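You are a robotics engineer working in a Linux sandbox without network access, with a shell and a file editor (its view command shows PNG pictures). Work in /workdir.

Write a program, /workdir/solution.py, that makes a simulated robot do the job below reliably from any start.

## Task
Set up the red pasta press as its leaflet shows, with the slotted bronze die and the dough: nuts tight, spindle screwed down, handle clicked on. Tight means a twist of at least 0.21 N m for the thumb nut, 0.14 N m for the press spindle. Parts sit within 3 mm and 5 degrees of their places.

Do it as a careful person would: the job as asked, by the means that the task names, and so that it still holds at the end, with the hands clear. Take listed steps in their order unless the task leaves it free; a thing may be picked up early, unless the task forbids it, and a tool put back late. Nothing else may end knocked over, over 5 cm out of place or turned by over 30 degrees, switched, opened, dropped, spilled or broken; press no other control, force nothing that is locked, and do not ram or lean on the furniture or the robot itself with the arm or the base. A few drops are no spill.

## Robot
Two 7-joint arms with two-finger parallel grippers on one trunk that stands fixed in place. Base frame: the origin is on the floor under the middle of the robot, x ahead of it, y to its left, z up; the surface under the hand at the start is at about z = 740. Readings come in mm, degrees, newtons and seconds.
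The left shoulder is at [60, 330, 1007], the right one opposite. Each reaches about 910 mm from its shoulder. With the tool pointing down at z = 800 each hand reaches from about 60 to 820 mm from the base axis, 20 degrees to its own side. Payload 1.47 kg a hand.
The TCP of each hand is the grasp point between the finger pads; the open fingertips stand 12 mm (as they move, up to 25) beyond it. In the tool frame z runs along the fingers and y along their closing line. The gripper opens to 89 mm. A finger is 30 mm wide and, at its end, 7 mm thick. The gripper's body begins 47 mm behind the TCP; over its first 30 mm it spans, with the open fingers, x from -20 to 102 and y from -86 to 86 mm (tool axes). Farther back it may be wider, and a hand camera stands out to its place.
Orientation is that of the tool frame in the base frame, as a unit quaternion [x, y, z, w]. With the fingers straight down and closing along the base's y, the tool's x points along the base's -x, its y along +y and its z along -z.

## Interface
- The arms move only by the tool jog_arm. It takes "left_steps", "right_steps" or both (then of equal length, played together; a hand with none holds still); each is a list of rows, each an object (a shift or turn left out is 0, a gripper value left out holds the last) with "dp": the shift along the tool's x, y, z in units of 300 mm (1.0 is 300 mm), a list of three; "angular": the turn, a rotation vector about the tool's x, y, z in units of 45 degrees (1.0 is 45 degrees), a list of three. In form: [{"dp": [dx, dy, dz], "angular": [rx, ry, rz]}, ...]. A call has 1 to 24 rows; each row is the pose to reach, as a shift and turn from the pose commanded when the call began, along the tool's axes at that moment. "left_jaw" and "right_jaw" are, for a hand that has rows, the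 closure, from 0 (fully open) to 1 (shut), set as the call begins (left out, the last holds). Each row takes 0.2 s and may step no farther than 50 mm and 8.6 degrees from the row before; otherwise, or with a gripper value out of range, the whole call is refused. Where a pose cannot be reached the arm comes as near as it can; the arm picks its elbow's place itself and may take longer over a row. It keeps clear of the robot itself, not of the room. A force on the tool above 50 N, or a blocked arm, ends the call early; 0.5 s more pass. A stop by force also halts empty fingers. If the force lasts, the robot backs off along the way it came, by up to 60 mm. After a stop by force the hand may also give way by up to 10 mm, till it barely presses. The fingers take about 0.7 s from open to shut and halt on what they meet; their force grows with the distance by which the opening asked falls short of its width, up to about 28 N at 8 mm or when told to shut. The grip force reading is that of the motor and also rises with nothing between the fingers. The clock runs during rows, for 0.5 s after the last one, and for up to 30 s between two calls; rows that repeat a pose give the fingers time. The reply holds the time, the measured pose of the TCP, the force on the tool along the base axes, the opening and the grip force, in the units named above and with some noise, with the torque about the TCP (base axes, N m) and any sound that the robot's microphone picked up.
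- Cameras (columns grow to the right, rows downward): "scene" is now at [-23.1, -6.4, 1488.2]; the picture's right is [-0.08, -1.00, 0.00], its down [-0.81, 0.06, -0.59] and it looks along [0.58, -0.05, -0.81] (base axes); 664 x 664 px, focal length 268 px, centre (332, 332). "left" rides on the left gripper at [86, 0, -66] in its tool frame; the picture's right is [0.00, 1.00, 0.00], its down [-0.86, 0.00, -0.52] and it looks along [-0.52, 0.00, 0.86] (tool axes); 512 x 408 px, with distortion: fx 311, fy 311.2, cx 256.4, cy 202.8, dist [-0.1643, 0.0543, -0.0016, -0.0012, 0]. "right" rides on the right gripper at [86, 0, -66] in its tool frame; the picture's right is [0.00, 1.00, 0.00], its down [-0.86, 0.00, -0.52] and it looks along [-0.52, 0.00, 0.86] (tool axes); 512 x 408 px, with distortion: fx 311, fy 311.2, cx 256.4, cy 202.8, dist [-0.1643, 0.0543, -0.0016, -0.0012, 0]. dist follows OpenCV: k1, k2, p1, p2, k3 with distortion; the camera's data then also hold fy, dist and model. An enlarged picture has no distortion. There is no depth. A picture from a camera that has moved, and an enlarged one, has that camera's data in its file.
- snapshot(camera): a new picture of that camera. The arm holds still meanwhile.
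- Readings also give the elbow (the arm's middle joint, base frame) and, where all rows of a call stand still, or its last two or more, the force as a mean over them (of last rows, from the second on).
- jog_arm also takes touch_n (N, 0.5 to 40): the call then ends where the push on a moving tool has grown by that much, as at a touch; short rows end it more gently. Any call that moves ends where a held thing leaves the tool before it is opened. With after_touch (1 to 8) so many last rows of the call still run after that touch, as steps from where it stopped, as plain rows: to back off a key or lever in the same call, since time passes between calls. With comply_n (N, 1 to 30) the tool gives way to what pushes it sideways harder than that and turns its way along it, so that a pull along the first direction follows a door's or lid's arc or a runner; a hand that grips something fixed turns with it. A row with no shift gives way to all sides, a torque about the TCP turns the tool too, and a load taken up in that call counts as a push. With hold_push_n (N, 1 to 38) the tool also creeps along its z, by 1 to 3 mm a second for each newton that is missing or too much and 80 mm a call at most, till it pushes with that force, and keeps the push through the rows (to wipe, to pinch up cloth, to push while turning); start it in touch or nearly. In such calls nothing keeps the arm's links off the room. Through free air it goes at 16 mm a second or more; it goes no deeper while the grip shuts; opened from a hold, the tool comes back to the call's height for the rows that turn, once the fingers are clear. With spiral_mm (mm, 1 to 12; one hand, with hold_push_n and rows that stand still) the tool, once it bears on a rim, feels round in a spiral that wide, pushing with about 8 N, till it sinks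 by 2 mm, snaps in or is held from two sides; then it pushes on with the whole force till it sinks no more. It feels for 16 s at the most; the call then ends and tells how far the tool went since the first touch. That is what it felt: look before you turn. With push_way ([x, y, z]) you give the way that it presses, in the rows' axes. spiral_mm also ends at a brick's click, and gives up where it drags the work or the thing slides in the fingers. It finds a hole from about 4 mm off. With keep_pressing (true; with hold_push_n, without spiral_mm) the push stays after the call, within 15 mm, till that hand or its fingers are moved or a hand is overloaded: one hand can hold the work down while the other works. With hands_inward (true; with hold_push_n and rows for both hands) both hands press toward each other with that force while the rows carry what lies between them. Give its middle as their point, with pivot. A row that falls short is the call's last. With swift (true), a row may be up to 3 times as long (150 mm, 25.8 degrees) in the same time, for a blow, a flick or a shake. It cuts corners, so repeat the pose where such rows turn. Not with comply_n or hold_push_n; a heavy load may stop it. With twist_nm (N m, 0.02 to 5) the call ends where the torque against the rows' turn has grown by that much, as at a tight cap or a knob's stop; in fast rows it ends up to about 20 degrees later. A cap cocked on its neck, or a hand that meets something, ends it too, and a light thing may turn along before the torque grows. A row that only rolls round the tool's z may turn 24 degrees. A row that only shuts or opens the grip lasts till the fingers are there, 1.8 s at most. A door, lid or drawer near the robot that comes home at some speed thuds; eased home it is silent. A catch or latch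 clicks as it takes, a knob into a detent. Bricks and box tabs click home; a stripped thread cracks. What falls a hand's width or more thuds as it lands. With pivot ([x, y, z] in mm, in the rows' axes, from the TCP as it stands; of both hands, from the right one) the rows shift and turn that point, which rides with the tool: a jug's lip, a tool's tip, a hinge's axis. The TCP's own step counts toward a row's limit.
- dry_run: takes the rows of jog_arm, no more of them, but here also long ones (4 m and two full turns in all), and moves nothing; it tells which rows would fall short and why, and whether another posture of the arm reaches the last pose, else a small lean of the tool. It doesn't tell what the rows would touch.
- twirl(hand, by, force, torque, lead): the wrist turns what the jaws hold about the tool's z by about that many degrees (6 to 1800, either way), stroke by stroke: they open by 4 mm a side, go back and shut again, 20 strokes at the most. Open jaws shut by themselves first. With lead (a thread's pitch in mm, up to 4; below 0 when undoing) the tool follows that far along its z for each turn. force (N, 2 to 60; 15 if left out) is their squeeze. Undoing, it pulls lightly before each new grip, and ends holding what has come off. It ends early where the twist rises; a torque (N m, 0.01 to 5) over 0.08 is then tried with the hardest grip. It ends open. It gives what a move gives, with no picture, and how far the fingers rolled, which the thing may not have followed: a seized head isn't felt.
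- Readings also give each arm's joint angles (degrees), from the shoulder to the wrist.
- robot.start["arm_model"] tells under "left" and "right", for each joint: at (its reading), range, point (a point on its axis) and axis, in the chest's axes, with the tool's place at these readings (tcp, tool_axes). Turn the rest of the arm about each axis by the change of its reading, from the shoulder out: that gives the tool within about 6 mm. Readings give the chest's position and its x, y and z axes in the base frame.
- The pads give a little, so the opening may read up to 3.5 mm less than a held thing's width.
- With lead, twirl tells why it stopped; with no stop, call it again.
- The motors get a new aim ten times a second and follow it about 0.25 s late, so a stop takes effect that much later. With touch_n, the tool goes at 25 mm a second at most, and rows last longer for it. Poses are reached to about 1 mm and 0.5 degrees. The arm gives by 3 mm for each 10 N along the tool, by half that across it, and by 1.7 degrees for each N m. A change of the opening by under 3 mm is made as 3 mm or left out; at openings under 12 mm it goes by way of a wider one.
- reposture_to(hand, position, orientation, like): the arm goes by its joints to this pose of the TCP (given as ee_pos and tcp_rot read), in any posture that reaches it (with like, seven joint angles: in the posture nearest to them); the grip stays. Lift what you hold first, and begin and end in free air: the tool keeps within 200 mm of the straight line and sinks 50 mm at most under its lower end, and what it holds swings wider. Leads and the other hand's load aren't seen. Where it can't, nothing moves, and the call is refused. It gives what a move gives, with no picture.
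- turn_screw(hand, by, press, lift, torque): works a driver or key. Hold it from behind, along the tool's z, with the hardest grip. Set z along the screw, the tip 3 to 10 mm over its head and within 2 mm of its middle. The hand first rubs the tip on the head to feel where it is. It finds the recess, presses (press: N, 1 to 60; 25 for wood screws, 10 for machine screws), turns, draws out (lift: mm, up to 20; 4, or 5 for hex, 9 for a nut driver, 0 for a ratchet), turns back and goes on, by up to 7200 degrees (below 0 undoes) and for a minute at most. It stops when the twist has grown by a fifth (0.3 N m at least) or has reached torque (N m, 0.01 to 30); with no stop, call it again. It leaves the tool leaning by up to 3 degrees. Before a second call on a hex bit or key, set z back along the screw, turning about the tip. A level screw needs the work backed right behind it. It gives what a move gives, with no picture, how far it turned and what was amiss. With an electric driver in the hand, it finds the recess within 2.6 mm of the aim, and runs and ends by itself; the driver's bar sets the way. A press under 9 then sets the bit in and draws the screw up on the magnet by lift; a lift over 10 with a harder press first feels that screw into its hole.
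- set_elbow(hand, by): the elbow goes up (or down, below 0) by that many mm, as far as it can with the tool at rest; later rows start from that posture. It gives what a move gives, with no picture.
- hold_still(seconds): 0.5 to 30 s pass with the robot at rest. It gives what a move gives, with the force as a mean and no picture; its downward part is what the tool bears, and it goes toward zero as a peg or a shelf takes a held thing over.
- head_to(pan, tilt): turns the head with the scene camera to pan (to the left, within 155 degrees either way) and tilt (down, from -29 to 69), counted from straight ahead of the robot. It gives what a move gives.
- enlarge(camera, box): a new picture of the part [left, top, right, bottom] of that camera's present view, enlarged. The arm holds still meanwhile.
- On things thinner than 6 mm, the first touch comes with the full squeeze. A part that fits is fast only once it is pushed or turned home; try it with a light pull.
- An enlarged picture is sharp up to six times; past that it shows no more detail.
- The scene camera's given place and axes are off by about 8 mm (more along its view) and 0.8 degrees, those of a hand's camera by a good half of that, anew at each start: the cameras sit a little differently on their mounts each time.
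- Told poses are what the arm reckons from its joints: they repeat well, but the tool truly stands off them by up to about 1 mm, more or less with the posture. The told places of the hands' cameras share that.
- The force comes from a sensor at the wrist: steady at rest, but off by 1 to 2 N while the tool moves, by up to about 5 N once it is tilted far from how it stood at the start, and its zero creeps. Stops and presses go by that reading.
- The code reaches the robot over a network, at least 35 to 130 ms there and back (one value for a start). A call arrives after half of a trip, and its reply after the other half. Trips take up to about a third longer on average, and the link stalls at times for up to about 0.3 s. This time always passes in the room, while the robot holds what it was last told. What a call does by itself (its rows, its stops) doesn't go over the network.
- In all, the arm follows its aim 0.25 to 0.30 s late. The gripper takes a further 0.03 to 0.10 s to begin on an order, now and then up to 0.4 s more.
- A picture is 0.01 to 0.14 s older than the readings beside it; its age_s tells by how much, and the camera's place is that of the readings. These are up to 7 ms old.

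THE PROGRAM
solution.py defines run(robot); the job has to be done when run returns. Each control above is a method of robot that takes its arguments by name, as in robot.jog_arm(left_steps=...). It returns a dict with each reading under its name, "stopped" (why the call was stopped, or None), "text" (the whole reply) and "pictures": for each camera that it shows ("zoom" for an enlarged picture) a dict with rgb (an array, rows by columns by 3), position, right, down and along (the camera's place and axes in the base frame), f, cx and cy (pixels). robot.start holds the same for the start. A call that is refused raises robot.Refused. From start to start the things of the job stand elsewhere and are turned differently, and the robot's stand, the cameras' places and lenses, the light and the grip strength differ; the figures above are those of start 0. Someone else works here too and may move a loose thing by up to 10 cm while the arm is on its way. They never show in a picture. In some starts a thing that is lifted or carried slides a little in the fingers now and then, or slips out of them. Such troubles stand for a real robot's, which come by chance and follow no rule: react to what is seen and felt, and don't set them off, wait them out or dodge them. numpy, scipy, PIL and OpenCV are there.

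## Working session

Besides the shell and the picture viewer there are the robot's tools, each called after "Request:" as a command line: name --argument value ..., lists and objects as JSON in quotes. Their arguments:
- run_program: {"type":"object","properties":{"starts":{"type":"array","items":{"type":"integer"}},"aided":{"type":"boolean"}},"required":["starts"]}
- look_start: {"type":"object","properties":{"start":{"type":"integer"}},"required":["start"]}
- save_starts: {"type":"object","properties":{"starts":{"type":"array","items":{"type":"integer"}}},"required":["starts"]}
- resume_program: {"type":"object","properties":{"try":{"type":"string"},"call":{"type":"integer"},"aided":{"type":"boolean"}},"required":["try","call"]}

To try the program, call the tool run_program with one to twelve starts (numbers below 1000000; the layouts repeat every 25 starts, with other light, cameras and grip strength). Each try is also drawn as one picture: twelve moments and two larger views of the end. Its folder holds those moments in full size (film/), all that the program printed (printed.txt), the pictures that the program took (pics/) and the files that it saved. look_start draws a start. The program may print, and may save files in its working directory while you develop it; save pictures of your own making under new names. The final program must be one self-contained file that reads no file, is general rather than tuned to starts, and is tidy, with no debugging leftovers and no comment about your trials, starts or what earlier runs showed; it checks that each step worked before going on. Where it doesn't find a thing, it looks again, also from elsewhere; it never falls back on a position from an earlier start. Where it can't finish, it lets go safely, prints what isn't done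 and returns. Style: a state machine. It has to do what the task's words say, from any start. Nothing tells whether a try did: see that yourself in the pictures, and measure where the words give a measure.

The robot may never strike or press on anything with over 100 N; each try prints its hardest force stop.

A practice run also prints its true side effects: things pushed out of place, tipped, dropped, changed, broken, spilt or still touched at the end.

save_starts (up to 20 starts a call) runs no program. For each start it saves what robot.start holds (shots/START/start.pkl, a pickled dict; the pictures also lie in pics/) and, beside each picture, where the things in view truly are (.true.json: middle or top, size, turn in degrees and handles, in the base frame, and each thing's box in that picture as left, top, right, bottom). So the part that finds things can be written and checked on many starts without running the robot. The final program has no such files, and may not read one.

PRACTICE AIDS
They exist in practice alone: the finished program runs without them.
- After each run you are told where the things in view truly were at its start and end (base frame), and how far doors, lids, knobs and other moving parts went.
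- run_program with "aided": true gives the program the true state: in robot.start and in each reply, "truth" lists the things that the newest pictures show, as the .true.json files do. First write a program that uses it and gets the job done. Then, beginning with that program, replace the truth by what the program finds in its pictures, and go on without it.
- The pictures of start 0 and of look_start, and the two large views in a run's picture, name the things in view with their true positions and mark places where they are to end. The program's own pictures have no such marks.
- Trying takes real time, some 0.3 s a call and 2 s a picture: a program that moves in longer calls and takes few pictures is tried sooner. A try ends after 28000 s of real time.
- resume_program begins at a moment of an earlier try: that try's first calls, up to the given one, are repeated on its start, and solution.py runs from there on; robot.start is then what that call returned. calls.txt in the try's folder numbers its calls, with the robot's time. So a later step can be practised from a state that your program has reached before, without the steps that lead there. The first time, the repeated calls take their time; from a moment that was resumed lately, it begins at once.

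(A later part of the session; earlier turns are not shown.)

```bash
cd /workdir/dev; ls; wc -l src/*; cat build.py; grep -n "PISTON" src/*.py | head -30
```

```text
build.py
cal.pkl
cal19.pkl
cal19b.pkl
data.py
dv.py
ed.py
exp.py
exp_drop.py
exp_slip.py
exp_truth.py
hooks.py
kin.py
last.sh
lg.sh
lib0.py
mont.py
rec.py
src
stock0.pkl
stock1.pkl
stock10.pkl
stock109.pkl
stock11.pkl
stock110.pkl
stock111.pkl
stock12.pkl
stock132.pkl
stock2.pkl
stock3.pkl
stock4.pkl
stock5.pkl
stock6.pkl
stock7.pkl
stock8.pkl
stock9.pkl
survey0.py
t1.py
t10.py
t11.py
t12.py
t13.py
t14.py
t15.py
t16.py
t17.py
t18.py
t19.py
t2.py
t20.py
t21.py
t22.py
t23.py
t24.py
t25.py
t26.py
t27.py
t28.py
t29.py
t3.py
t30.py
t31.py
t32.py
t33.py
t34.py
t4.py
t40.py
t41.py
t42.py
t43.py
t44.py
t45.py
t46.py
t47.py
t48.py
t5.py
t50.py
t51.py
t52.py
t53.py
t54.py
t55.py
t56.py
t57.py
t58.py
t59.py
t6.py
t60.py
t61.py
t62.py
t63.py
t64.py
t65.py
t66.py
t67.py
t68.py
t69.py
t7.py
t70.py
t71.py
t72.py
t73.py
t74.py
t75.py
t76.py
t77.py
t78.py
t79.py
t8.py
t80.py
t81.py
t82.py
t83.py
t9.py
vis0.py
  211 src/00_head.py
  194 src/10_shapes.py
  263 src/20_vision.py
  140 src/30_search.py
  172 src/40_arm.py
  157 src/45_table.py
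  185 src/50_plan.py
  617 src/60_job.py
 1939 total
import glob,sys
s=''.join(open(f).read() for f in sorted(glob.glob('/workdir/dev/src/*.py')))
if 'final' in sys.argv: s=''.join(l for l in s.splitlines(True) if not l.rstrip().endswith('# dev'))
for a in sys.argv[1:]:
    if a.endswith('.py'): s+='\n\n'+open(a).read()
open('/workdir/solution.py','w').write(s); print(len(s.splitlines()),'lines')
src/10_shapes.py:101:PISTON = Shape([rod(20.4, (0, 10), 'black'), rod(9.9, (10, 28), 'steel')],
src/45_table.py:4:          'piston': PISTON, 'handle': HANDLE, 'first nut': NUT, 'second nut': NUT, 'dough': DOUGH,
src/60_job.py:9:PISTON_SPOTS = [(raised(22), 20, (4, 2, 0, -2), 0), (raised(5), 41, (3, 1), 3)]
src/60_job.py:28:    Step('piston', 'barrel', 0, 157, 144, 142, 142, PISTON_SPOTS),
src/60_job.py:234:        beyond = 0 if self.shape in (DOUGH, PISTON) else 8 if step.lead else 3
```

```bash
cd /workdir/dev; cat src/00_head.py src/10_shapes.py; cat t82.py; cat t83.py
```

```text
"""Sets up the pasta press: die, barrel, dough, piston, bridge, two nuts, spindle, handle.

The hand cameras survey the table, and shape models of the parts are fitted to the
pictures. Grips and paths are planned against these models. A state machine takes one
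part after the other through find, fetch, seat, fasten and check.
Lengths are in mm, angles in degrees, poses are 4 x 4 matrices in the base frame.
"""
import collections
import copy
import functools
import itertools

import cv2
import numpy as np
from scipy.ndimage import binary_opening, distance_transform_edt, maximum_filter
from scipy.optimize import least_squares
from scipy.spatial.transform import Rotation

TABLE = 740.0
UP = np.array([0.0, 0.0, 1.0])


def log(*a):  # dev
    print(*[np.round(np.asarray(x, float), 2).tolist() if isinstance(x, (np.ndarray, float, np.floating)) else x for x in a], flush=True)  # dev
  # dev
  # dev
class Trouble(Exception):
    """A step did not work as planned."""


# ---------------------------------------------------------------- geometry

def pose(shift=(0, 0, 0), turn=(0, 0, 0)):
    """The pose with this position and this rotation vector."""
    T = np.eye(4)
    T[:3, :3] = cv2.Rodrigues(np.radians(np.asarray(turn, float)))[0]
    T[:3, 3] = shift
    return T


def spun(yaw):
    return pose(turn=(0, 0, yaw))


def raised(height):
    return pose((0, 0, height))


def about(point, turn):
    """The rotation about a point."""
    return pose(point, turn) @ pose(-np.asarray(point, float))


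def inv(T):
    return np.linalg.inv(T)


def moved(T, points):
    return np.asarray(points, float) @ T[:3, :3].T + T[:3, 3]


def turn_of(T):
    return Rotation.from_matrix(T[:3, :3]).as_rotvec(degrees=True)


def norm(v):
    return np.sqrt(np.einsum('...i,...i', v, v))


def unit(v):
    return v / np.maximum(norm(v), 1e-9)[..., None]


def swing(a, b):
    """The smallest rotation vector that takes direction a to direction b."""
    axis = np.cross(a, b)
    return unit(axis) * np.degrees(np.arctan2(norm(axis), np.dot(a, b)))


def heading(v):
    return np.degrees(np.arctan2(v[1], v[0]))


def spread(low, high, step):
    """The middles of equal pieces, none longer than step, between low and high."""
    n = max(1, int(np.ceil((high - low) / step)))
    return low + (np.arange(n) + 0.5) * (high - low) / n


def circle(radius, step):
    """Points and tangents of a circle round the z axis."""
    a = spread(0, 2 * np.pi, min(step / radius, 0.5))
    c, s, zero = np.cos(a), np.sin(a), 0 * a
    return radius * np.c_[c, s, zero], np.c_[-s, c, zero]


class Solid:
    """A box, or a cylinder round its own z with an optional bore."""

    def __init__(self, place, half, colour=None, is_round=False, bore=0.0):
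        self.place, self.half, self.colour = place, np.array(half, float), colour
        self.is_round, self.bore = is_round, bore

    def at(self, T):
        return Solid(T @ self.place, self.half, self.colour, self.is_round, self.bore)

    def edges(self, step):
        """Points and tangents along its rims or corners."""
        lines = []
        if self.is_round:
            for radius, end in itertools.product({self.half[0], self.bore} - {0.0}, (-1, 1)):
                points, tangents = circle(radius, step)
                lines.append((points + UP * end * self.half[2], tangents))
        else:
            for k, a, b in itertools.product(range(3), (-1, 1), (-1, 1)):
                along = spread(-self.half[k], self.half[k], step)
                axis = np.eye(3)[k]
                corner = np.roll([0, a, b], k) * self.half
                lines.append((corner + np.outer(along, axis), np.tile(axis, (len(along), 1))))
        points, tangents = map(np.vstack, zip(*lines))
        return moved(self.place, points), tangents @ self.place[:3, :3].T

    def flanks(self, eye, step):
        """Points and tangents along the two outlines of a cylinder's wall, seen from eye."""
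        eye = moved(inv(self.place), eye)
        radius, distance = self.half[0], norm(eye[:2])
        if not self.is_round or distance < 1.5 * radius:
            return np.zeros((0, 3)), np.zeros((0, 3))
        angles = np.arctan2(eye[1], eye[0]) + np.arccos(radius / distance) * np.array([-1, 1])
        points = [(radius * np.cos(a), radius * np.sin(a), z)
                  for a in angles for z in spread(-self.half[2], self.half[2], step)]
        return moved(self.place, points), np.tile(self.place[:3, 2], (len(points), 1))

    def skin(self, step):
        """Points spread over its faces."""
        h = self.half
        if self.is_round:
            ring = circle(h[0], step)[0]
            faces = [ring + UP * z for z in spread(-h[2], h[2], step)]
            faces += [circle(r, step)[0] + UP * z
                      for r in spread(self.bore, h[0], step) for z in (-h[2], h[2])]
        else:
            faces = [list(itertools.product(*[(-h[i], h[i]) if i == k else spread(-h[i], h[i], step)
                                              for i in range(3)])) for k in range(3)]
        return moved(self.place, np.vstack(faces))


def box(x, y, z, colour=None):
    """The box over these three spans."""
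    spans = np.array([x, y, z], float)
    return Solid(pose(spans.mean(1)), np.ptp(spans, axis=1) / 2, colour)


def rod(radius, z, colour=None, bore=0.0, at=(0, 0)):
    """The upright cylinder over the span z."""
    return Solid(pose((*at, np.mean(z))), (radius, radius, np.ptp(z) / 2), colour, True, bore)


class Solids:
    """Several solids, for distance and sight tests."""

    def __init__(self, solids):
        self.axes = np.array([s.place[:3, :3] for s in solids])
        self.centre = np.array([s.place[:3, 3] for s in solids])[:, None]
        self.half = np.array([s.half for s in solids])[:, None]
        self.is_round = np.array([s.is_round for s in solids])[:, None]
        self.bore = np.array([s.bore for s in solids])[:, None]
        self.extent = self.half @ np.abs(self.axes).transpose(0, 2, 1)

    def near(self, points, margin):
        """Which of the solids come within margin of the box round the points."""
        return np.all((self.centre + self.extent > points.min(0) - margin)
                      & (self.centre - self.extent < points.max(0) + margin), axis=(1, 2))

    def distances(self, points, enough=15.0):
        """Each point's distance to the nearest solid, counted up to enough; below 0 inside."""
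        near = np.flatnonzero(self.near(points, enough))
        k, i = np.nonzero(np.all(np.abs(points - self.centre[near]) < self.extent[near] + enough, axis=-1))
        k = near[k]
        local = np.einsum('ni,nij->nj', points[i] - self.centre[k, 0], self.axes[k])
        over, is_round = np.abs(local) - self.half[k, 0], self.is_round[k, 0]
        over[is_round, 0] = norm(local[is_round, :2]) - self.half[k[is_round], 0, 0]
        over[is_round, 1] = -1e3
        least = np.full(len(points), float(enough))
        np.minimum.at(least, i, norm(np.maximum(over, 0)) + np.minimum(over.max(-1), 0))
        return least

    def clearance(self, points, enough=15.0):
        return self.distances(points, enough).min()

    def hide(self, points, eye, depth=1.0):
        """Which points have more than depth of solid between them and the eye."""
        k = self.near(np.vstack([points, eye]), 0)
        start = np.moveaxis((points - self.centre[k]) @ self.axes[k], -1, 0).copy()
        way = np.moveaxis(unit(eye - points) @ self.axes[k] + 1e-9, -1, 0).copy()
        half = np.moveaxis(self.half[k], -1, 0)
        enter, leave = -start / way - np.abs(half / way), -start / way + np.abs(half / way)
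        a, b, c = (u[0] * v[0] + u[1] * v[1] for u, v in ((way, way), (way, start), (start, start)))

        def chord(radius):
            root = np.sqrt(np.maximum(b * b - a * (c - radius ** 2), 0))
            return (-b - root) / a, (-b + root) / a

        wall, bore = chord(half[0] - 0.15), chord(self.bore[k] + 0.15)
        first = np.where(self.is_round[k], np.maximum(wall[0], enter[2]), enter.max(0))
        last = np.where(self.is_round[k], np.minimum(wall[1], leave[2]), leave.min(0))
        first, last = np.maximum(first, 0), np.minimum(last, norm(eye - points))
        hollow = np.maximum(np.minimum(last, bore[1]) - np.maximum(first, bore[0]), 0)
        return np.any(last - first - hollow > depth, axis=0)


# ---------------------------------------------------------------- the things and the hand

class Shape:
    """A rigid thing that stands on z = 0, as it does in the press.

    rims: the circles (radius, z) that pictures show; all edges of its solids unless given.
    folds: its symmetry round z, 0 for a turned part.
    rests: the tilts in which it can rest, the usual one first.
    propped: further tilts, in which it is found with one end on something low or balanced on a rim.
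    teeters: tilts from which it falls into the next lower rest.
    Tilts are about x if it has folds, else about y.
    """

    def __init__(self, solids, rims=None, holes=(), folds=0, rests=(0,), propped=(), teeters=(), step=3.0):
        self.solids, self.folds, self.step = solids, folds, step
        self.rests, self.propped, self.teeters = rests, propped, teeters
        lines = [s.edges(step) for s in solids] if rims is None else []
        for x, y, z, radius in [(0, 0, z, radius) for radius, z in rims or ()] + list(holes):
            points, tangents = circle(radius, min(step, radius / 3))
            lines.append((points + (x, y, z), tangents))
        self.points, self.tangents = map(np.vstack, zip(*lines))
        skins = [s.skin(2 * step) for s in solids]
        self.skin = np.vstack(skins)
        self.colours = np.concatenate([[s.colour] * len(p) for s, p in zip(solids, skins)])
        self.hull = np.vstack([s.edges(7.0)[0] for s in solids] + [s.skin(11.0) for s in solids])
        self.middle = UP * self.hull[:, 2].max() / 2
        self.radius = norm(self.hull - self.middle).max()

    def at(self, T):
        return [s.at(T) for s in self.solids]

    def lines(self, T, eye):
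        """Points and tangents of its edges and outlines at pose T, for a view from eye."""
        flanks = [s.flanks(moved(inv(T), eye), self.step) for s in self.solids]
        points, tangents = map(np.vstack, zip((self.points, self.tangents), *flanks))
        return moved(T, points), tangents @ T[:3, :3].T

    def resting(self, tilt, slope=0):
        """Its pose at this tilt on the plane z = 0, with its middle over the origin. slope lifts one end."""
        T = pose(turn=(0, slope, 0)) @ pose(turn=(tilt, 0, 0) if self.folds else (0, tilt, 0)) @ pose(-self.middle)
        return raised(-moved(T, self.hull)[:, 2].min()) @ T

    def leanings(self):
        """A spread of the poses in which it may lean on something."""
        if self.folds:
            return [self.resting(tilt, slope) for tilt in range(0, 181, 30) for slope in (0, 14, -14)]
        return [self.resting(tilt) for tilt in range(20, 180, 20)]

    def rivals(self, T):
        """The other ways to rest at about this place that look much the same from above."""
        place = pose((*moved(T, self.middle)[:2], moved(T, self.hull)[:, 2].min()))
        yaw, stands = heading(T[:, 0 if self.folds else 2]), abs(T[2, 2]) > 0.95
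        poses = [place @ spun(yaw + turn) @ self.resting(tilt) for tilt in self.rests + self.propped
                 for turn in ((0,) if stands else (0, 180)) if stands == (tilt % 180 == 0)]
        return [other for other in poses if other[:3, 2] @ T[:3, 2] < 0.995]

    def alike(self, T):
        """The poses that can't be told from T."""
        if self.folds:
            return [T @ spun(yaw) for yaw in np.arange(0, 360, 360 / self.folds)]
        level = T @ spun(heading(T[2, :2])) if abs(T[2, 2]) < 0.95 else T
        return [level @ spun(yaw) for yaw in range(0, 360, 10)]


class Lump(Shape):
    """A cylinder with rounded ends, which shows nothing but its outline."""

    def __init__(self, radius, height, rounding, colour):
        self.rounding = rounding
        super().__init__([rod(radius, (rounding, height - rounding), colour),
                          rod(radius - 0.8 * rounding, (0, height), colour)], rests=(0, 90), teeters=(20,))

    def lines(self, T, eye):
        body, eye = self.solids[0], moved(inv(T), eye)
        ring, along = circle(body.half[0] - self.rounding, self.step)
        lines = [body.flanks(eye, self.step)]
        for end in (-1, 1):
            core = ring + self.middle + UP * end * body.half[2]
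            outward = unit(np.cross(along, core - eye))
            outward *= np.sign(outward[:, 2:]) * end
            shown = np.sum(outward * ring, axis=1) > 0
            lines.append(((core + self.rounding * outward)[shown], along[shown]))
        points, tangents = map(np.vstack, zip(*lines))
        return moved(T, points), tangents @ T[:3, :3].T


POST = 55.0
PRESS = Shape(
    [box((-79, 79), (-48.5, 48.5), (0, 11.5), 'red'), box((-68, 68), (-36, 36), (62, 74), 'red'),
     rod(33, (74, 79), 'red', 27)]
    + [rod(r, z, c, at=(x, 0)) for x in (-POST, POST)
       for r, z, c in ((11, (11.5, 62), 'red'), (6.5, (74, 175.3), None), (4, (175.3, 200.3), 'steel'))]
    + [rod(5, (11.5, 15.5), 'steel', at=(x, y)) for x in (-68, 68) for y in (-38, 38)],
    holes=[(0, 0, 74, 17)], folds=2, step=4.0)
BLOCK = Shape([box((-50, 50), (-95, 95), (0, 26), 'pine')], holes=[(0, 0, 26, 7)], folds=2, step=5.0)
SPARE_DIE = Shape([rod(25, (0, 18), 'white')])
DIE = Shape([rod(25, (0, 18), 'bronze')], [(25, 1), (25, 16.7), (23.9, 18)], rests=(0, 90), teeters=(25,))
BARREL = Shape([rod(28.8, (0, 16), 'steel', 25), rod(24.4, (16, 75), 'steel', 20.7)],
               [(28.8, 0), (28.8, 16), (24.4, 75), (20.7, 73.5)], rests=(0, 94.3, 180), teeters=(20,))
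DOUGH = Lump(19.2, 50.0, 4.0, 'yellow')
PISTON = Shape([rod(20.4, (0, 10), 'black'), rod(9.9, (10, 28), 'steel')],
               [(20.4, 0.5), (20.4, 10), (9.2, 27.7)], rests=(0, 123, 180), propped=(90,), teeters=(25, 40), step=2.0)
BRIDGE = Shape([box((-70, 70), (-14, 14), (0, 14), 'red')],
               holes=[(-POST, 0, 14, 4.7), (POST, 0, 14, 4.7), (0, 0, 14, 6.5)], folds=2, rests=(0, 90), teeters=(50,))
NUT = Shape([rod(13.8, (4, 15), 'bronze', 4.15), rod(9, (0, 4), 'bronze', 4.15)],
            [(13.8, 4), (13.8, 15), (4.15, 15), (9, 0), (9, 4), (5, 0)], rests=(0, 90, 180), teeters=(25, 98), step=2.0)
SPINDLE = Shape([rod(6, (0, 50.5), 'steel'), rod(14, (50.5, 64.2), 'steel'), rod(6, (64.2, 76), 'steel')],
                [(5.5, 0.5), (14, 50.5), (14, 64.2), (4.8, 76)], rests=(81,), propped=(94,), step=2.0)
BAR = pose((0, 0, 20.3), (0, 90, 0))
HANDLE = Shape([rod(12.8, (0, 29.4), 'steel'), rod(8.8, (-49, 49), 'brown').at(BAR), rod(7, (-52, 52), 'brown').at(BAR)],
               folds=2, rests=(0, 90, 180), teeters=(22, 105), step=2.5)


OPEN = 88.9
CAMERA = np.array([86.0, 0.0, -66.0])


def fingertip(width):
    """How far the fingertips stand beyond the TCP at this opening."""
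    return np.sqrt(55.0 ** 2 - (width / 2 - 9) ** 2) - 30.0


def finger_solids(width):
    """Both fingers with their links, in the tool frame."""
    tip = pose((0, width / 2, fingertip(width)))
    link = tip @ pose((0, 8, -45), (44, 0, 0))
    finger = [box((-15, 15), (0, 7), (-42, 0)).at(tip), box((-10, 10), (7, 14), (-42, -10)).at(tip),
              box((-14, 14), (-9, 9), (-28, 3)).at(link), box((-7, 7), (-12, 12), (-50, -28)).at(link)]
    return finger + [s.at(spun(180)) for s in finger]


class FingerOutline:
    """The edges that the wide open fingers show to their own camera, in the tool frame."""

    SEGMENTS = [((14, 7.8, -2), (14, 7.8, -11)), ((14, 3, -1.45), (14, 6.5, -1.45)), ((11, 0, -2), (-11, 0, -2)),
                ((-13.5, -0.5, -5), (-13.5, -0.5, -34)), ((9, 12.6, -14), (9, 12.6, -34))]
    step, middle = 1.5, np.zeros(3)

    def at(self, T):
        return []

    def lines(self, T, eye):
        ends = np.add(self.SEGMENTS, (0, OPEN / 2, fingertip(OPEN)))
        points, tangents = zip(*[(a + share * (b - a), unit(b - a)) for a, b in np.vstack([ends, ends * (1, -1, 1)])
                                 for share in spread(0, 1, self.step / norm(b - a))])
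        return moved(T, points), tangents @ T[:3, :3].T


PALM = [box((-25, 25), (-50, 50), (-80, -47)), box((-32, 32), (-56, 56), (-115, -80)),
        box((-38, 38), (-48, 48), (-150, -115)), box((-58, -32), (-17, 17), (-120, -79)),
        box((-66, 13), (-14, 14), (-14, 14)).at(pose((91, 0, -84), (0, -32, 0)))]


@functools.lru_cache(maxsize=None)
def hand_points(width):
    """Points over the hand's skin at this opening, in the tool frame."""
    fine = [s.edges(7.0)[0] for s in finger_solids(width)] + [s.skin(11.0) for s in finger_solids(width)]
    coarse = [s.edges(11.0)[0] for s in PALM] + [s.skin(16.0) for s in PALM]
    return np.vstack(fine + coarse)


def pad_points(width):
    """For each pad, points that lie well within its edges and a little in front of it, in the tool frame."""
    return [[(x, side * (width / 2 - 2), fingertip(width) - z) for x in range(-11, 12, 2) for z in range(4, 40, 2)]
            for side in (1, -1)]


Grip = collections.namedtuple('Grip', 'tool width cost')
PITCHES = (0, 8, 15, 25, 35, 45, 55, 70, 85, 100, 125, 140, 180)


def grips(shape, spots):
    """The ways to hold a shape, as tool poses in its frame, the plainest first.

    spots: (pose with y along the closing line, width, depths of the fingertips past it, cost).
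    Where room is short, the pads may also hold a spot off their middle.
    """
    found, body = [], Solids(shape.solids)
    for spot, width, depths, cost in spots:
        for pitch, depth in itertools.product({p * s for p in PITCHES for s in (1, -1)} - {-180}, depths):
            for aside in (0, -7, 7) if depth > 0 and not spot[0, 3] else (0,):
                tool = spot @ pose(turn=(0, 180 + pitch, 0)) @ pose((aside, 0, depth - fingertip(width)))
                bears = all(body.clearance(moved(tool, pad)) < 0 for pad in pad_points(width))
                if bears and body.clearance(moved(tool, hand_points(width + 1))) > 0:
                    found.append(Grip(tool, width, cost + (depths[0] - depth) / 4 + abs(aside) / 2))
    return sorted(found, key=lambda grip: grip.cost + grip.tool[2, 2])


def pushes(height):
    """Tool poses in which the shut fingertips bear on the axis at this height."""
    return [Grip(pose((0, 0, height), (0, 180 + pitch, 0)) @ pose((-14 * np.sign(pitch), 0, -fingertip(0))), 0, 0)
            for pitch in (0, -8, 8, -15, 15, -25, 25, -35, 35)]


from rec import *
import os
runs=sorted(d for d in os.listdir('/workdir/runs') if d[:3] in('039','040','041','042'))
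for name,state in (('piston','fetch'),('piston','measure_grip'),('piston','check'),('barrel','fetch'),('barrel','measure_grip'),('barrel','seat'),('barrel','check'),('die','fetch'),('die','measure_grip'),('die','seat'),('die','check')):
    out=[]
    for run in runs:
        for r in records(run,state,name)[:1]:
            tool=r['views'][0][3]; sh=SHAPES[name]; d=(moved(r['out'],sh.middle)-moved(r['T'],sh.middle))@tool[:3,:3]
            if norm(d)<3: out.append(d)
    print(name,state,len(out),np.mean(out,0).round(2),np.std(out,0).round(2))
ims=[]
for run in ('042_start134','042_start125','042_start130'):
    for st in ('fetch','measure_grip'):
        ims.append(draw(records(run,st,'piston')[0],gain=1.8))
sheet(ims,3)
from t68 import *
import rec
from collections import defaultdict
out=defaultdict(list)
for run in sys.argv[1:]:
    C,vs=first_survey(run); T=Table()
    with contextlib.redirect_stdout(io.StringIO()):
        T.learn(list(C.values()),vs); T.take_stock(vs,['press']); T.refine(list(C.values()),vs)
    line=[]
    for name in ('piston','die','barrel'):
        X=T.things[name]; o=T.solids(name); Y=X
        for _ in range(3): Y=fit(vs,SHAPES[name],Y,(3,3,3,0,0,0),o,reach=2.0)
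        line.append(f'{name} dz {Y[2,3]-X[2,3]:.2f}')
    X=T.things['piston']; o=T.solids('piston')
    for rim in ((20.4,0.5),(20.4,10),(9.2,27.7)):
        class One(Shape):
            def lines(self,T,eye): return moved(T,self.points),self.tangents@T[:3,:3].T
        sh=One(PISTON.solids,[rim],step=1.0); Y=X
        for _ in range(3): Y=fit(vs,sh,Y,(0,0,3,0,0,0),o,reach=2.0)
        line.append(f'{rim} {Y[2,3]-X[2,3]:.2f}')
    print(run,'  '.join(line),flush=True)
```

```bash
cd /workdir/dev; cat src/20_vision.py src/30_search.py
```

```text
# ---------------------------------------------------------------- pictures

def sample(image, uv):
    """The image's values at these pixels."""
    flat = uv.reshape(len(uv), -1, 2).astype(np.float32)
    values = cv2.remap(image, flat, None, cv2.INTER_LINEAR, borderMode=cv2.BORDER_REPLICATE)
    return values.reshape(*uv.shape[:-1], -1)


class Camera:
    """What is learned about a hand camera: its colour cast, and the errors of its mount in the tool frame."""

    def __init__(self):
        self.shift, self.turn = np.zeros(3), np.zeros(3)
        self.cast = np.zeros(3, np.float32)


class View:
    """A picture of a hand camera, with the tool's pose and the fingers that stand in front of it."""

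    def __init__(self, picture, camera, tool, width):
        self.rgb, self.camera, self.tool = picture['rgb'], camera, tool
        self.fingers = [s.at(tool) for s in finger_solids(width)]
        self.width = width  # dev
        axes = np.array([picture['right'], picture['down'], picture['along']]).T
        self.mount = pose(CAMERA, Rotation.from_matrix(tool[:3, :3].T @ axes).as_rotvec(degrees=True))
        self.focal = np.array([picture['f'], picture.get('fy', picture['f'])])
        self.centre = np.array([picture['cx'], picture['cy']]) - 0.5
        self.lens = np.array(picture.get('dist', np.zeros(5)), float)
        self.size = np.array(self.rgb.shape[1::-1])
        self.blurred = {}

    @property
    def place(self):
        return self.tool @ pose(self.camera.shift, self.camera.turn) @ self.mount

    @property
    def eye(self):
        return self.place[:3, 3]

    def tones(self, blur=0.7):
        """The logarithm of the colours, so that steps don't depend on the light."""
        blur = round(blur * 2 + 0.01) / 2
        if blur not in self.blurred:
            self.blurred[blur] = np.log(cv2.GaussianBlur(self.rgb.astype(np.float32), (0, 0), blur) + 10)
        return self.blurred[blur]

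    def project(self, points):
        local = moved(inv(self.place), points)
        x, y = np.moveaxis(np.clip(local[..., :2] / np.maximum(local[..., 2:], 1), -3, 3), -1, 0)
        k1, k2, p1, p2, k3 = self.lens
        r = x * x + y * y
        gain = 1 + r * (k1 + r * (k2 + r * k3))
        bent = np.stack([x * gain + 2 * p1 * x * y + p2 * (r + 2 * x * x),
                         y * gain + 2 * p2 * x * y + p1 * (r + 2 * y * y)], -1)
        return bent * self.focal + self.centre

    def rays(self, uv):
        """The directions of these pixels in the camera's frame."""
        matrix = np.vstack([np.c_[np.diag(self.focal), self.centre], UP])
        flat = cv2.undistortPointsIter(np.reshape(uv, (-1, 1, 2)), matrix, self.lens, None, None, (3, 20, 1e-8))
        return np.c_[flat[:, 0], np.ones(len(flat))]

    def shows(self, points, solids=()):
        """Which points lie in the picture, hidden neither by the fingers nor by these solids."""
        uv = self.project(points)
        seen = np.all((uv > 3) & (uv < self.size - 4), axis=1)
        if seen.any() and self.fingers:
            seen[seen] = ~Solids(self.fingers + list(solids)).hide(points[seen], self.eye)
        return seen


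class Trace:
    """The edges of a shape that one view shows, and the steps of colour across each of them."""

    def __init__(self, view, shape, T, reach, others):
        eye = view.eye
        points, tangents = shape.lines(T, eye)
        seen = view.shows(points, shape.at(T) + others)
        seen &= norm(np.cross(tangents, unit(points - eye))) > 0.25
        self.view, self.points = view, points[seen]
        if len(self.points) < 5:
            self.points = self.points[:0]
            return
        self.uv = view.project(self.points)
        motion = np.stack([view.project(self.points + axis * 0.1) - self.uv for axis in np.eye(3)], -1) * 10
        along = unit(np.einsum('nij,nj->ni', motion, tangents[seen]))
        across = along[:, ::-1] * (-1, 1)
        self.scale = view.focal[0] / norm(self.points.mean(0) - eye)
        self.slope = np.einsum('ni,nij->nj', across, motion)
        blur = np.clip(reach * self.scale / 10, 0.7, 2.5)
        self.pitch = blur * 0.7
        half = int(max(reach * self.scale, 2.0) / self.pitch) + 2
        self.offsets = np.arange(-half, half + 1) * self.pitch
        line = self.uv[:, None] + self.offsets[:, None] * across[:, None]
        side = along[:, None] * max(1.0, 0.4 * shape.step * self.scale)
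        tones = sum(sample(view.tones(blur), line + k * side) for k in (-1, 0, 1)) / 3
        step = norm(np.gradient(tones, axis=1)) / 0.7
        self.steps = step / (step + 0.08)

    def nearest_edges(self):
        """For each point, the offset in pixels of the likeliest edge and a weight for it."""
        s = self.steps
        peaks = (s[:, 1:-1] >= s[:, :-2]) & (s[:, 1:-1] > s[:, 2:])
        merit = peaks * s[:, 1:-1] * np.exp(-(self.offsets[1:-1] / self.offsets[-1]) ** 2)
        rows, k = np.arange(len(s)), merit.argmax(1) + 1
        before, peak, after = s[rows, k - 1], s[rows, k], s[rows, k + 1]
        fraction = 0.5 * (before - after) / np.minimum(before - 2 * peak + after, -1e-6)
        found = peaks[rows, k - 1]
        return found * (self.offsets[k] + fraction * self.pitch), found * peak ** 2

    def support(self, shifts):
        """The summed edge strength, above the usual, that each shift of the shape would meet."""
        k = np.rint(shifts @ self.slope.T / self.pitch).astype(int) + len(self.offsets) // 2
        contrast = self.steps - self.steps.mean(1, keepdims=True)
        return contrast[np.arange(len(contrast)), np.clip(k, 0, len(self.offsets) - 1)].sum(-1)


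def traces(views, shape, T, reach, others):
    every = (Trace(view, shape, T, reach, others) for view in views)
    return [trace for trace in every if len(trace.points)]


def levers(trace, frame):
    """How the trace's edges move for a shift and a turn along the axes of frame."""
    axes, arms = frame[:3, :3], trace.points - frame[:3, 3]
    return np.c_[trace.slope @ axes, np.cross(arms, trace.slope) @ axes * np.pi / 180]


def robust_step(slopes, offsets, weights, widths, doubt, so_far):
    """The change of the unknowns that best explains the offsets, within their doubt."""
    doubt = np.maximum(doubt, 1e-4)
    step = np.zeros(len(doubt))
    for _ in range(4):
        w = weights / (1 + ((offsets - slopes @ step) / widths) ** 2) / widths ** 2 * 0.3
        step = np.linalg.solve(slopes.T @ (slopes * w[:, None]) + np.diag(doubt ** -2.0),
                               slopes.T @ (w * offsets) - so_far / doubt ** 2)
    return step


def fit(views, shape, T, doubt, others=(), axes=np.eye(4), reach=4.0):
    """Moves a shape onto its edges in the views. doubt: three shifts and three turns, along axes."""
    others, doubt = list(others), np.array(doubt, float)
    frame = axes.copy()
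    found = traces(views, shape, T, reach, others)
    grid = [np.linspace(-reach, reach, 21) if d >= 1.5 else [0.0] for d in doubt[:3]]
    shifts = np.array(list(itertools.product(*grid))) @ frame[:3, :3].T
    if found:
        T = pose(shifts[np.argmax(sum(trace.support(shifts) for trace in found))]) @ T
    total = np.zeros(6)
    for reach in (min(reach, 3.0), 2.0, 1.2, 1.0):
        found = traces(views, shape, T, reach, others)
        if not found:
            break
        frame[:3, 3] = moved(T, shape.middle)
        offsets, weights = np.hstack([trace.nearest_edges() for trace in found])
        widths = np.concatenate([np.full(len(t.points), t.offsets[-1] / 4) for t in found])
        step = robust_step(np.vstack([levers(t, frame) for t in found]), offsets, weights, widths, doubt, total)
        total += step
        T = frame @ pose(step[:3], step[3:]) @ inv(frame) @ T
    return T


def edge_sum(views, shape, T, others=()):
    """By how much the edges are stronger on the shape's outlines than beside them, and at how many points."""
    found = traces(views, shape, T, 6.0, list(others))
    return sum(trace.support(np.zeros(3)) for trace in found), sum(len(trace.points) for trace in found)


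def edge_score(views, shape, T, others=()):
    """How well the shape's outlines lie on edges, in the mean."""
    total, count = edge_sum(views, shape, T, others)
    return total / (count + 20)


def matched_rays(views):
    """For pairs of views, the rays to the features that both show."""
    sift = cv2.SIFT_create(contrastThreshold=0.015, enable_precise_upscale=True)
    features = []
    for view in views:
        keys, marks = sift.detectAndCompute(cv2.cvtColor(view.rgb, cv2.COLOR_RGB2GRAY), None)
        rays = view.rays(np.array([key.pt for key in keys]))
        free = view.shows(moved(view.place, 300 * rays))
        features.append((view, rays[free], marks[free]))
    pairs = []
    for (one, rays_a, marks_a), (two, rays_b, marks_b) in itertools.combinations(features, 2):
        hits = [(best.queryIdx, best.trainIdx) for best, second in cv2.BFMatcher().knnMatch(marks_a, marks_b, k=2)
                if best.distance < 0.75 * second.distance]
        if len(hits) >= 5:
            a, b = np.transpose(hits)
            pairs.append((one, two, rays_a[a], rays_b[b]))
    return pairs


def crossings(pairs):
    """By how many pixels the matched rays miss each other, and where they come nearest."""
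    misses, points = [], []
    for one, two, a, b in pairs:
        a, b, base = a @ one.place[:3, :3].T, b @ two.place[:3, :3].T, two.eye - one.eye
        normal = np.cross(a, b)
        misses.append(one.focal[0] * (normal @ base) / np.hypot(norm(np.cross(base, a)), norm(np.cross(base, b))))
        depth = np.sum(np.cross(base, b) * normal, 1) / (norm(normal) ** 2 + 1e-9)
        points.append(one.eye + a * depth[:, None])
    return np.concatenate(misses), np.vstack(points)


MOUNT_DOUBT = 0.5


def calibrate_by_fingers(camera, views):
    """Finds the shift of a camera's mount. In the mean of its views only its own fingers stay sharp."""
    view = copy.copy(views[0])
    view.rgb, view.fingers, view.blurred = np.mean([v.rgb for v in views], axis=0), [], {}
    outline, doubt = FingerOutline(), (9, 9, 9, 0.5, 0.5, 0.5)
    starts = itertools.product((-9, 0, 9), (-9, 0, 9), range(-24, 25, 8))
    fits = [fit([view], outline, view.tool @ pose(view.mount[:3, :3] @ start), doubt, axes=view.tool, reach=6.0)
            for start in starts]
    best = max(fits, key=lambda T: edge_score([view], outline, T))
    log('  fingers', edge_score([view], outline, best))  # dev
    if edge_score([view], outline, best) < 0.26:
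        raise Trouble('a camera does not make out its own fingers')
    camera.shift = camera.shift + (inv(best) @ view.tool)[:3, 3]


def calibrate_by_features(cameras, views):
    """Finds the turns of the cameras' mounts from the features in the views, and gives their places."""
    pairs = matched_rays(views)

    def misses(turns):
        for camera, turn in zip(cameras, turns.reshape(-1, 3)):
            camera.turn = turn
        return np.r_[crossings(pairs)[0], 0.3 * turns / MOUNT_DOUBT]

    turns = np.zeros(3 * len(cameras))
    for width in (4.0, 1.0, 0.5):
        turns = least_squares(misses, turns, loss='cauchy', f_scale=width).x
    misses(turns)
    gaps, points = crossings(pairs)
    return points[np.abs(gaps) < 0.5]


def calibrate_by_shapes(cameras, views, things):
    """Refines the turns of the mounts together with the poses of things, a list of [shape, pose]."""
    first = 3 * len(cameras)
    doubt = np.r_[np.full(first, MOUNT_DOUBT), np.tile((5, 5, 0, 0, 0, 3), len(things))]
    for reach in (3.0, 2.0, 2.0):
        rows, edges = [], []
        for k, (shape, T) in enumerate(things):
            others = [s for j, (other, place) in enumerate(things) if j != k for s in other.at(place)]
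            for trace in traces(views, shape, T, reach, others):
                row = np.zeros((len(trace.points), len(doubt)))
                row[:, 3 * cameras.index(trace.view.camera):][:, :3] = -levers(trace, trace.view.tool)[:, 3:]
                row[:, first + 6 * k:][:, :6] = levers(trace, pose(T[:3, 3]))
                rows.append(row)
                edges.append((*trace.nearest_edges(), np.full(len(row), trace.offsets[-1] / 4)))
        so_far = np.r_[np.concatenate([camera.turn for camera in cameras]), np.zeros(6 * len(things))]
        step = robust_step(np.vstack(rows), *np.hstack(edges), doubt, so_far)
        for camera, change in zip(cameras, step[:first].reshape(-1, 3)):
            camera.turn = camera.turn + change
        for thing, change in zip(things, step[first:].reshape(-1, 6)):
            thing[1] = pose(change[:3]) @ about(thing[1][:3, 3], change[3:]) @ thing[1]


# ---------------------------------------------------------------- finding things

# Mean and spread of log red/green, log blue/green and log red, relative to the wooden top.
COLOURS = {
    'red': ((0.95, 0.27, -0.2), (0.35, 0.25, 0.7)),
    'bronze': ((0.12, -0.75, 0.15), (0.2, 0.28, 0.5)),
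    'yellow': ((-0.2, -0.18, 0.42), (0.11, 0.19, 0.45)),
    'pine': ((-0.07, -0.14, 0.3), (0.09, 0.14, 0.35)),
    'steel': ((-0.32, 0.4, 0.2), (0.14, 0.15, 0.7)),
    'white': ((-0.3, 0.35, 0.55), (0.12, 0.15, 0.35)),
    'black': ((-0.2, 0.33, -1.3), (0.17, 0.2, 0.55)),
    'brown': ((0.08, 0.15, -0.8), (0.2, 0.2, 0.45)),
}


def likeness(tones, colour):
    """How well these tones fit a colour, from 0 to 1."""
    mean, doubt = np.float32(COLOURS[colour])
    features = tones @ np.float32([[1, 0, 1], [-1, -1, 0], [0, 1, 0]])
    return np.exp(-0.5 * np.sum(((features - mean) / doubt) ** 2, -1))


def colour_score(views, shape, T, others=()):
    """How well the colours inside the shape's outline fit it, from 0 to 1."""
    known = np.isin(shape.colours, list(COLOURS))
    points, colours = moved(T, shape.skin[known]), shape.colours[known]
    total, count = 0.0, 5
    for view in views:
        seen = view.shows(points, shape.at(T) + list(others))
        for colour in set(colours[seen]):
            uv = view.project(points[seen & (colours == colour)])
            total += likeness(sample(view.tones(), uv) - view.camera.cast, colour).sum()
            count += len(uv)
    return total / count


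def match(views, shape, T, others=()):
    """How well the views agree with the shape at this pose."""
    return edge_score(views, shape, T, others) * min(1.0, colour_score(views, shape, T, others) / 0.15)


class Atlas:
    """The views laid over each other on level planes. What is at a plane's height comes out sharp."""

    CELL, LEVEL, COARSE = 2.0, 3.0, 5

    def __init__(self, views, solids=(), low=(280, -440), high=(860, 440)):
        self.views, self.solids, self.low = views, list(solids), np.array(low, float)
        self.knots = np.int32(np.subtract(high, low) / self.CELL / self.COARSE)
        self.size = self.knots * self.COARSE
        self.levels = {}

    def places(self):
        return self.low + self.CELL * np.moveaxis(np.indices(self.size), 0, -1)

    def distances(self, z, solids, enough):
        """A map of the distance from the solids at height z."""
        points = np.c_[self.places().reshape(-1, 2), np.full(self.size.prod(), z)]
        strips = [solids.distances(strip, enough) for strip in np.array_split(points, 30)]
        return np.concatenate(strips).reshape(self.size)

    def level(self, z):
        """The maps of the plane nearest to height z."""
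        z = TABLE + self.LEVEL * round((z - TABLE) / self.LEVEL)
        if z not in self.levels:
            self.levels[z] = self.maps(z)
        return self.levels[z]

    def maps(self, z):
        """Maps of the edges' directions, of their strength and of where each colour stands out, at height z."""
        cells = (np.indices(self.knots).reshape(2, -1).T + 0.5) * self.COARSE - 0.5
        knots = np.c_[self.low + self.CELL * cells, np.full(len(cells), z)]
        total, count = 0.0, 0.5
        for view in self.views:
            coarse = np.c_[view.project(knots), view.shows(knots, self.solids)].reshape(*self.knots, 3)
            fine = cv2.resize(coarse.astype(np.float32), self.size[::-1].tolist())
            tones = sample(view.tones(1.0), fine[..., :2]) - view.camera.cast
            dx, dy = (cv2.Sobel(tones, -1, *order, scale=1 / 8) for order in ((0, 1), (1, 0)))
            xx, yy, xy = (cv2.transform(a * b, np.ones((1, 3))) for a, b in ((dx, dx), (dy, dy), (dx, dy)))
            edges = np.dstack([xx - yy, 2 * xy, xx + yy]) / (xx + yy + 0.01)[..., None]
            weight = fine[..., 2:] ** 2
            total, count = total + weight * np.dstack([edges, tones]), count + weight
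        mean = total / count
        maps = {colour: likeness(total[..., 3:] / (count - 0.499), colour) for colour in COLOURS}
        maps = {colour: fits - 0.7 * cv2.blur(fits, (51, 51)) for colour, fits in maps.items()}
        return {'cos': mean[..., 0].copy(), 'sin': mean[..., 1].copy(), 'busy': mean[..., 2], **maps}

    def scores(self, shape, T):
        """For each cell, how well the shape fits if T is shifted there."""
        eye = T[:3, 3] + 1000 * UP
        points, tangents = shape.lines(T, eye)
        body = Solids(shape.at(T))
        level = np.flatnonzero(~body.hide(points, eye) & (np.abs(tangents[:, 2]) < 0.5))
        level = level[::1 + len(level) // 80]
        angles = 2 * np.arctan2(tangents[level, 1], tangents[level, 0])
        terms = [(p, name, -w / len(level)) for name, weights in (('cos', np.cos(angles)), ('sin', np.sin(angles)))
                 for p, w in zip(points[level], weights) if abs(w) > 0.2]
        skin = moved(T, shape.skin)
        top = np.flatnonzero(~body.hide(skin, eye) & np.isin(shape.colours, list(COLOURS)))
        top = top[::1 + len(top) // 25]
        terms += [(skin[k], shape.colours[k], 0.5 / len(top)) for k in top]
        pad = 60
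        total = np.zeros(self.size + 2 * pad, np.float32)
        for point, name, weight in terms:
            i, j = pad - np.rint(point[:2] / self.CELL).astype(int)
            total[i:i + self.size[0], j:j + self.size[1]] += np.float32(weight) * self.level(point[2])[name]
        return total[pad:-pad, pad:-pad]

    def candidates(self, shape, rest, floor, allowed, count):
        """The best (score, pose) pairs of the shape in the allowed cells, resting in this way on a floor."""
        span = 360 if abs(rest[2, 2]) < 0.999 else 360 / shape.folds if shape.folds else 1
        step = np.degrees(4.0 / norm(moved(rest, shape.points)[:, :2]).max())
        poses = [raised(floor) @ spun(yaw) @ rest for yaw in spread(0, span, step)]
        best, which = np.full(self.size, -1.0), np.zeros(self.size, int)
        for k, T in enumerate(poses):
            score = self.scores(shape, T)
            which[score > best] = k
            best = np.maximum(best, score)
        best[~allowed] = -1
        peaks = np.argwhere((best == maximum_filter(best, 9)) & allowed)
        peaks = sorted(map(tuple, peaks), key=lambda cell: -best[cell])[:count]
        return [(best[cell], pose((*(self.low + self.CELL * np.array(cell)), 0)) @ poses[which[cell]]) for cell in peaks]

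    def room_on(self, floor, obstacles):
        """The cells in which something carries at this height and nothing stands on it."""
        return (self.distances(floor - 3, obstacles, 1) < 0) & (self.distances(floor + 8, obstacles, 6) >= 6)


class Change(Atlas):
    """What the views show and earlier ones did not."""

    def __init__(self, views, earlier, solids):
        super().__init__(views, solids)
        self.earlier = Atlas(earlier, solids)

    def maps(self, z):
        before = self.earlier.maps(z)
        return {name: now - before[name] for name, now in super().maps(z).items()}
```

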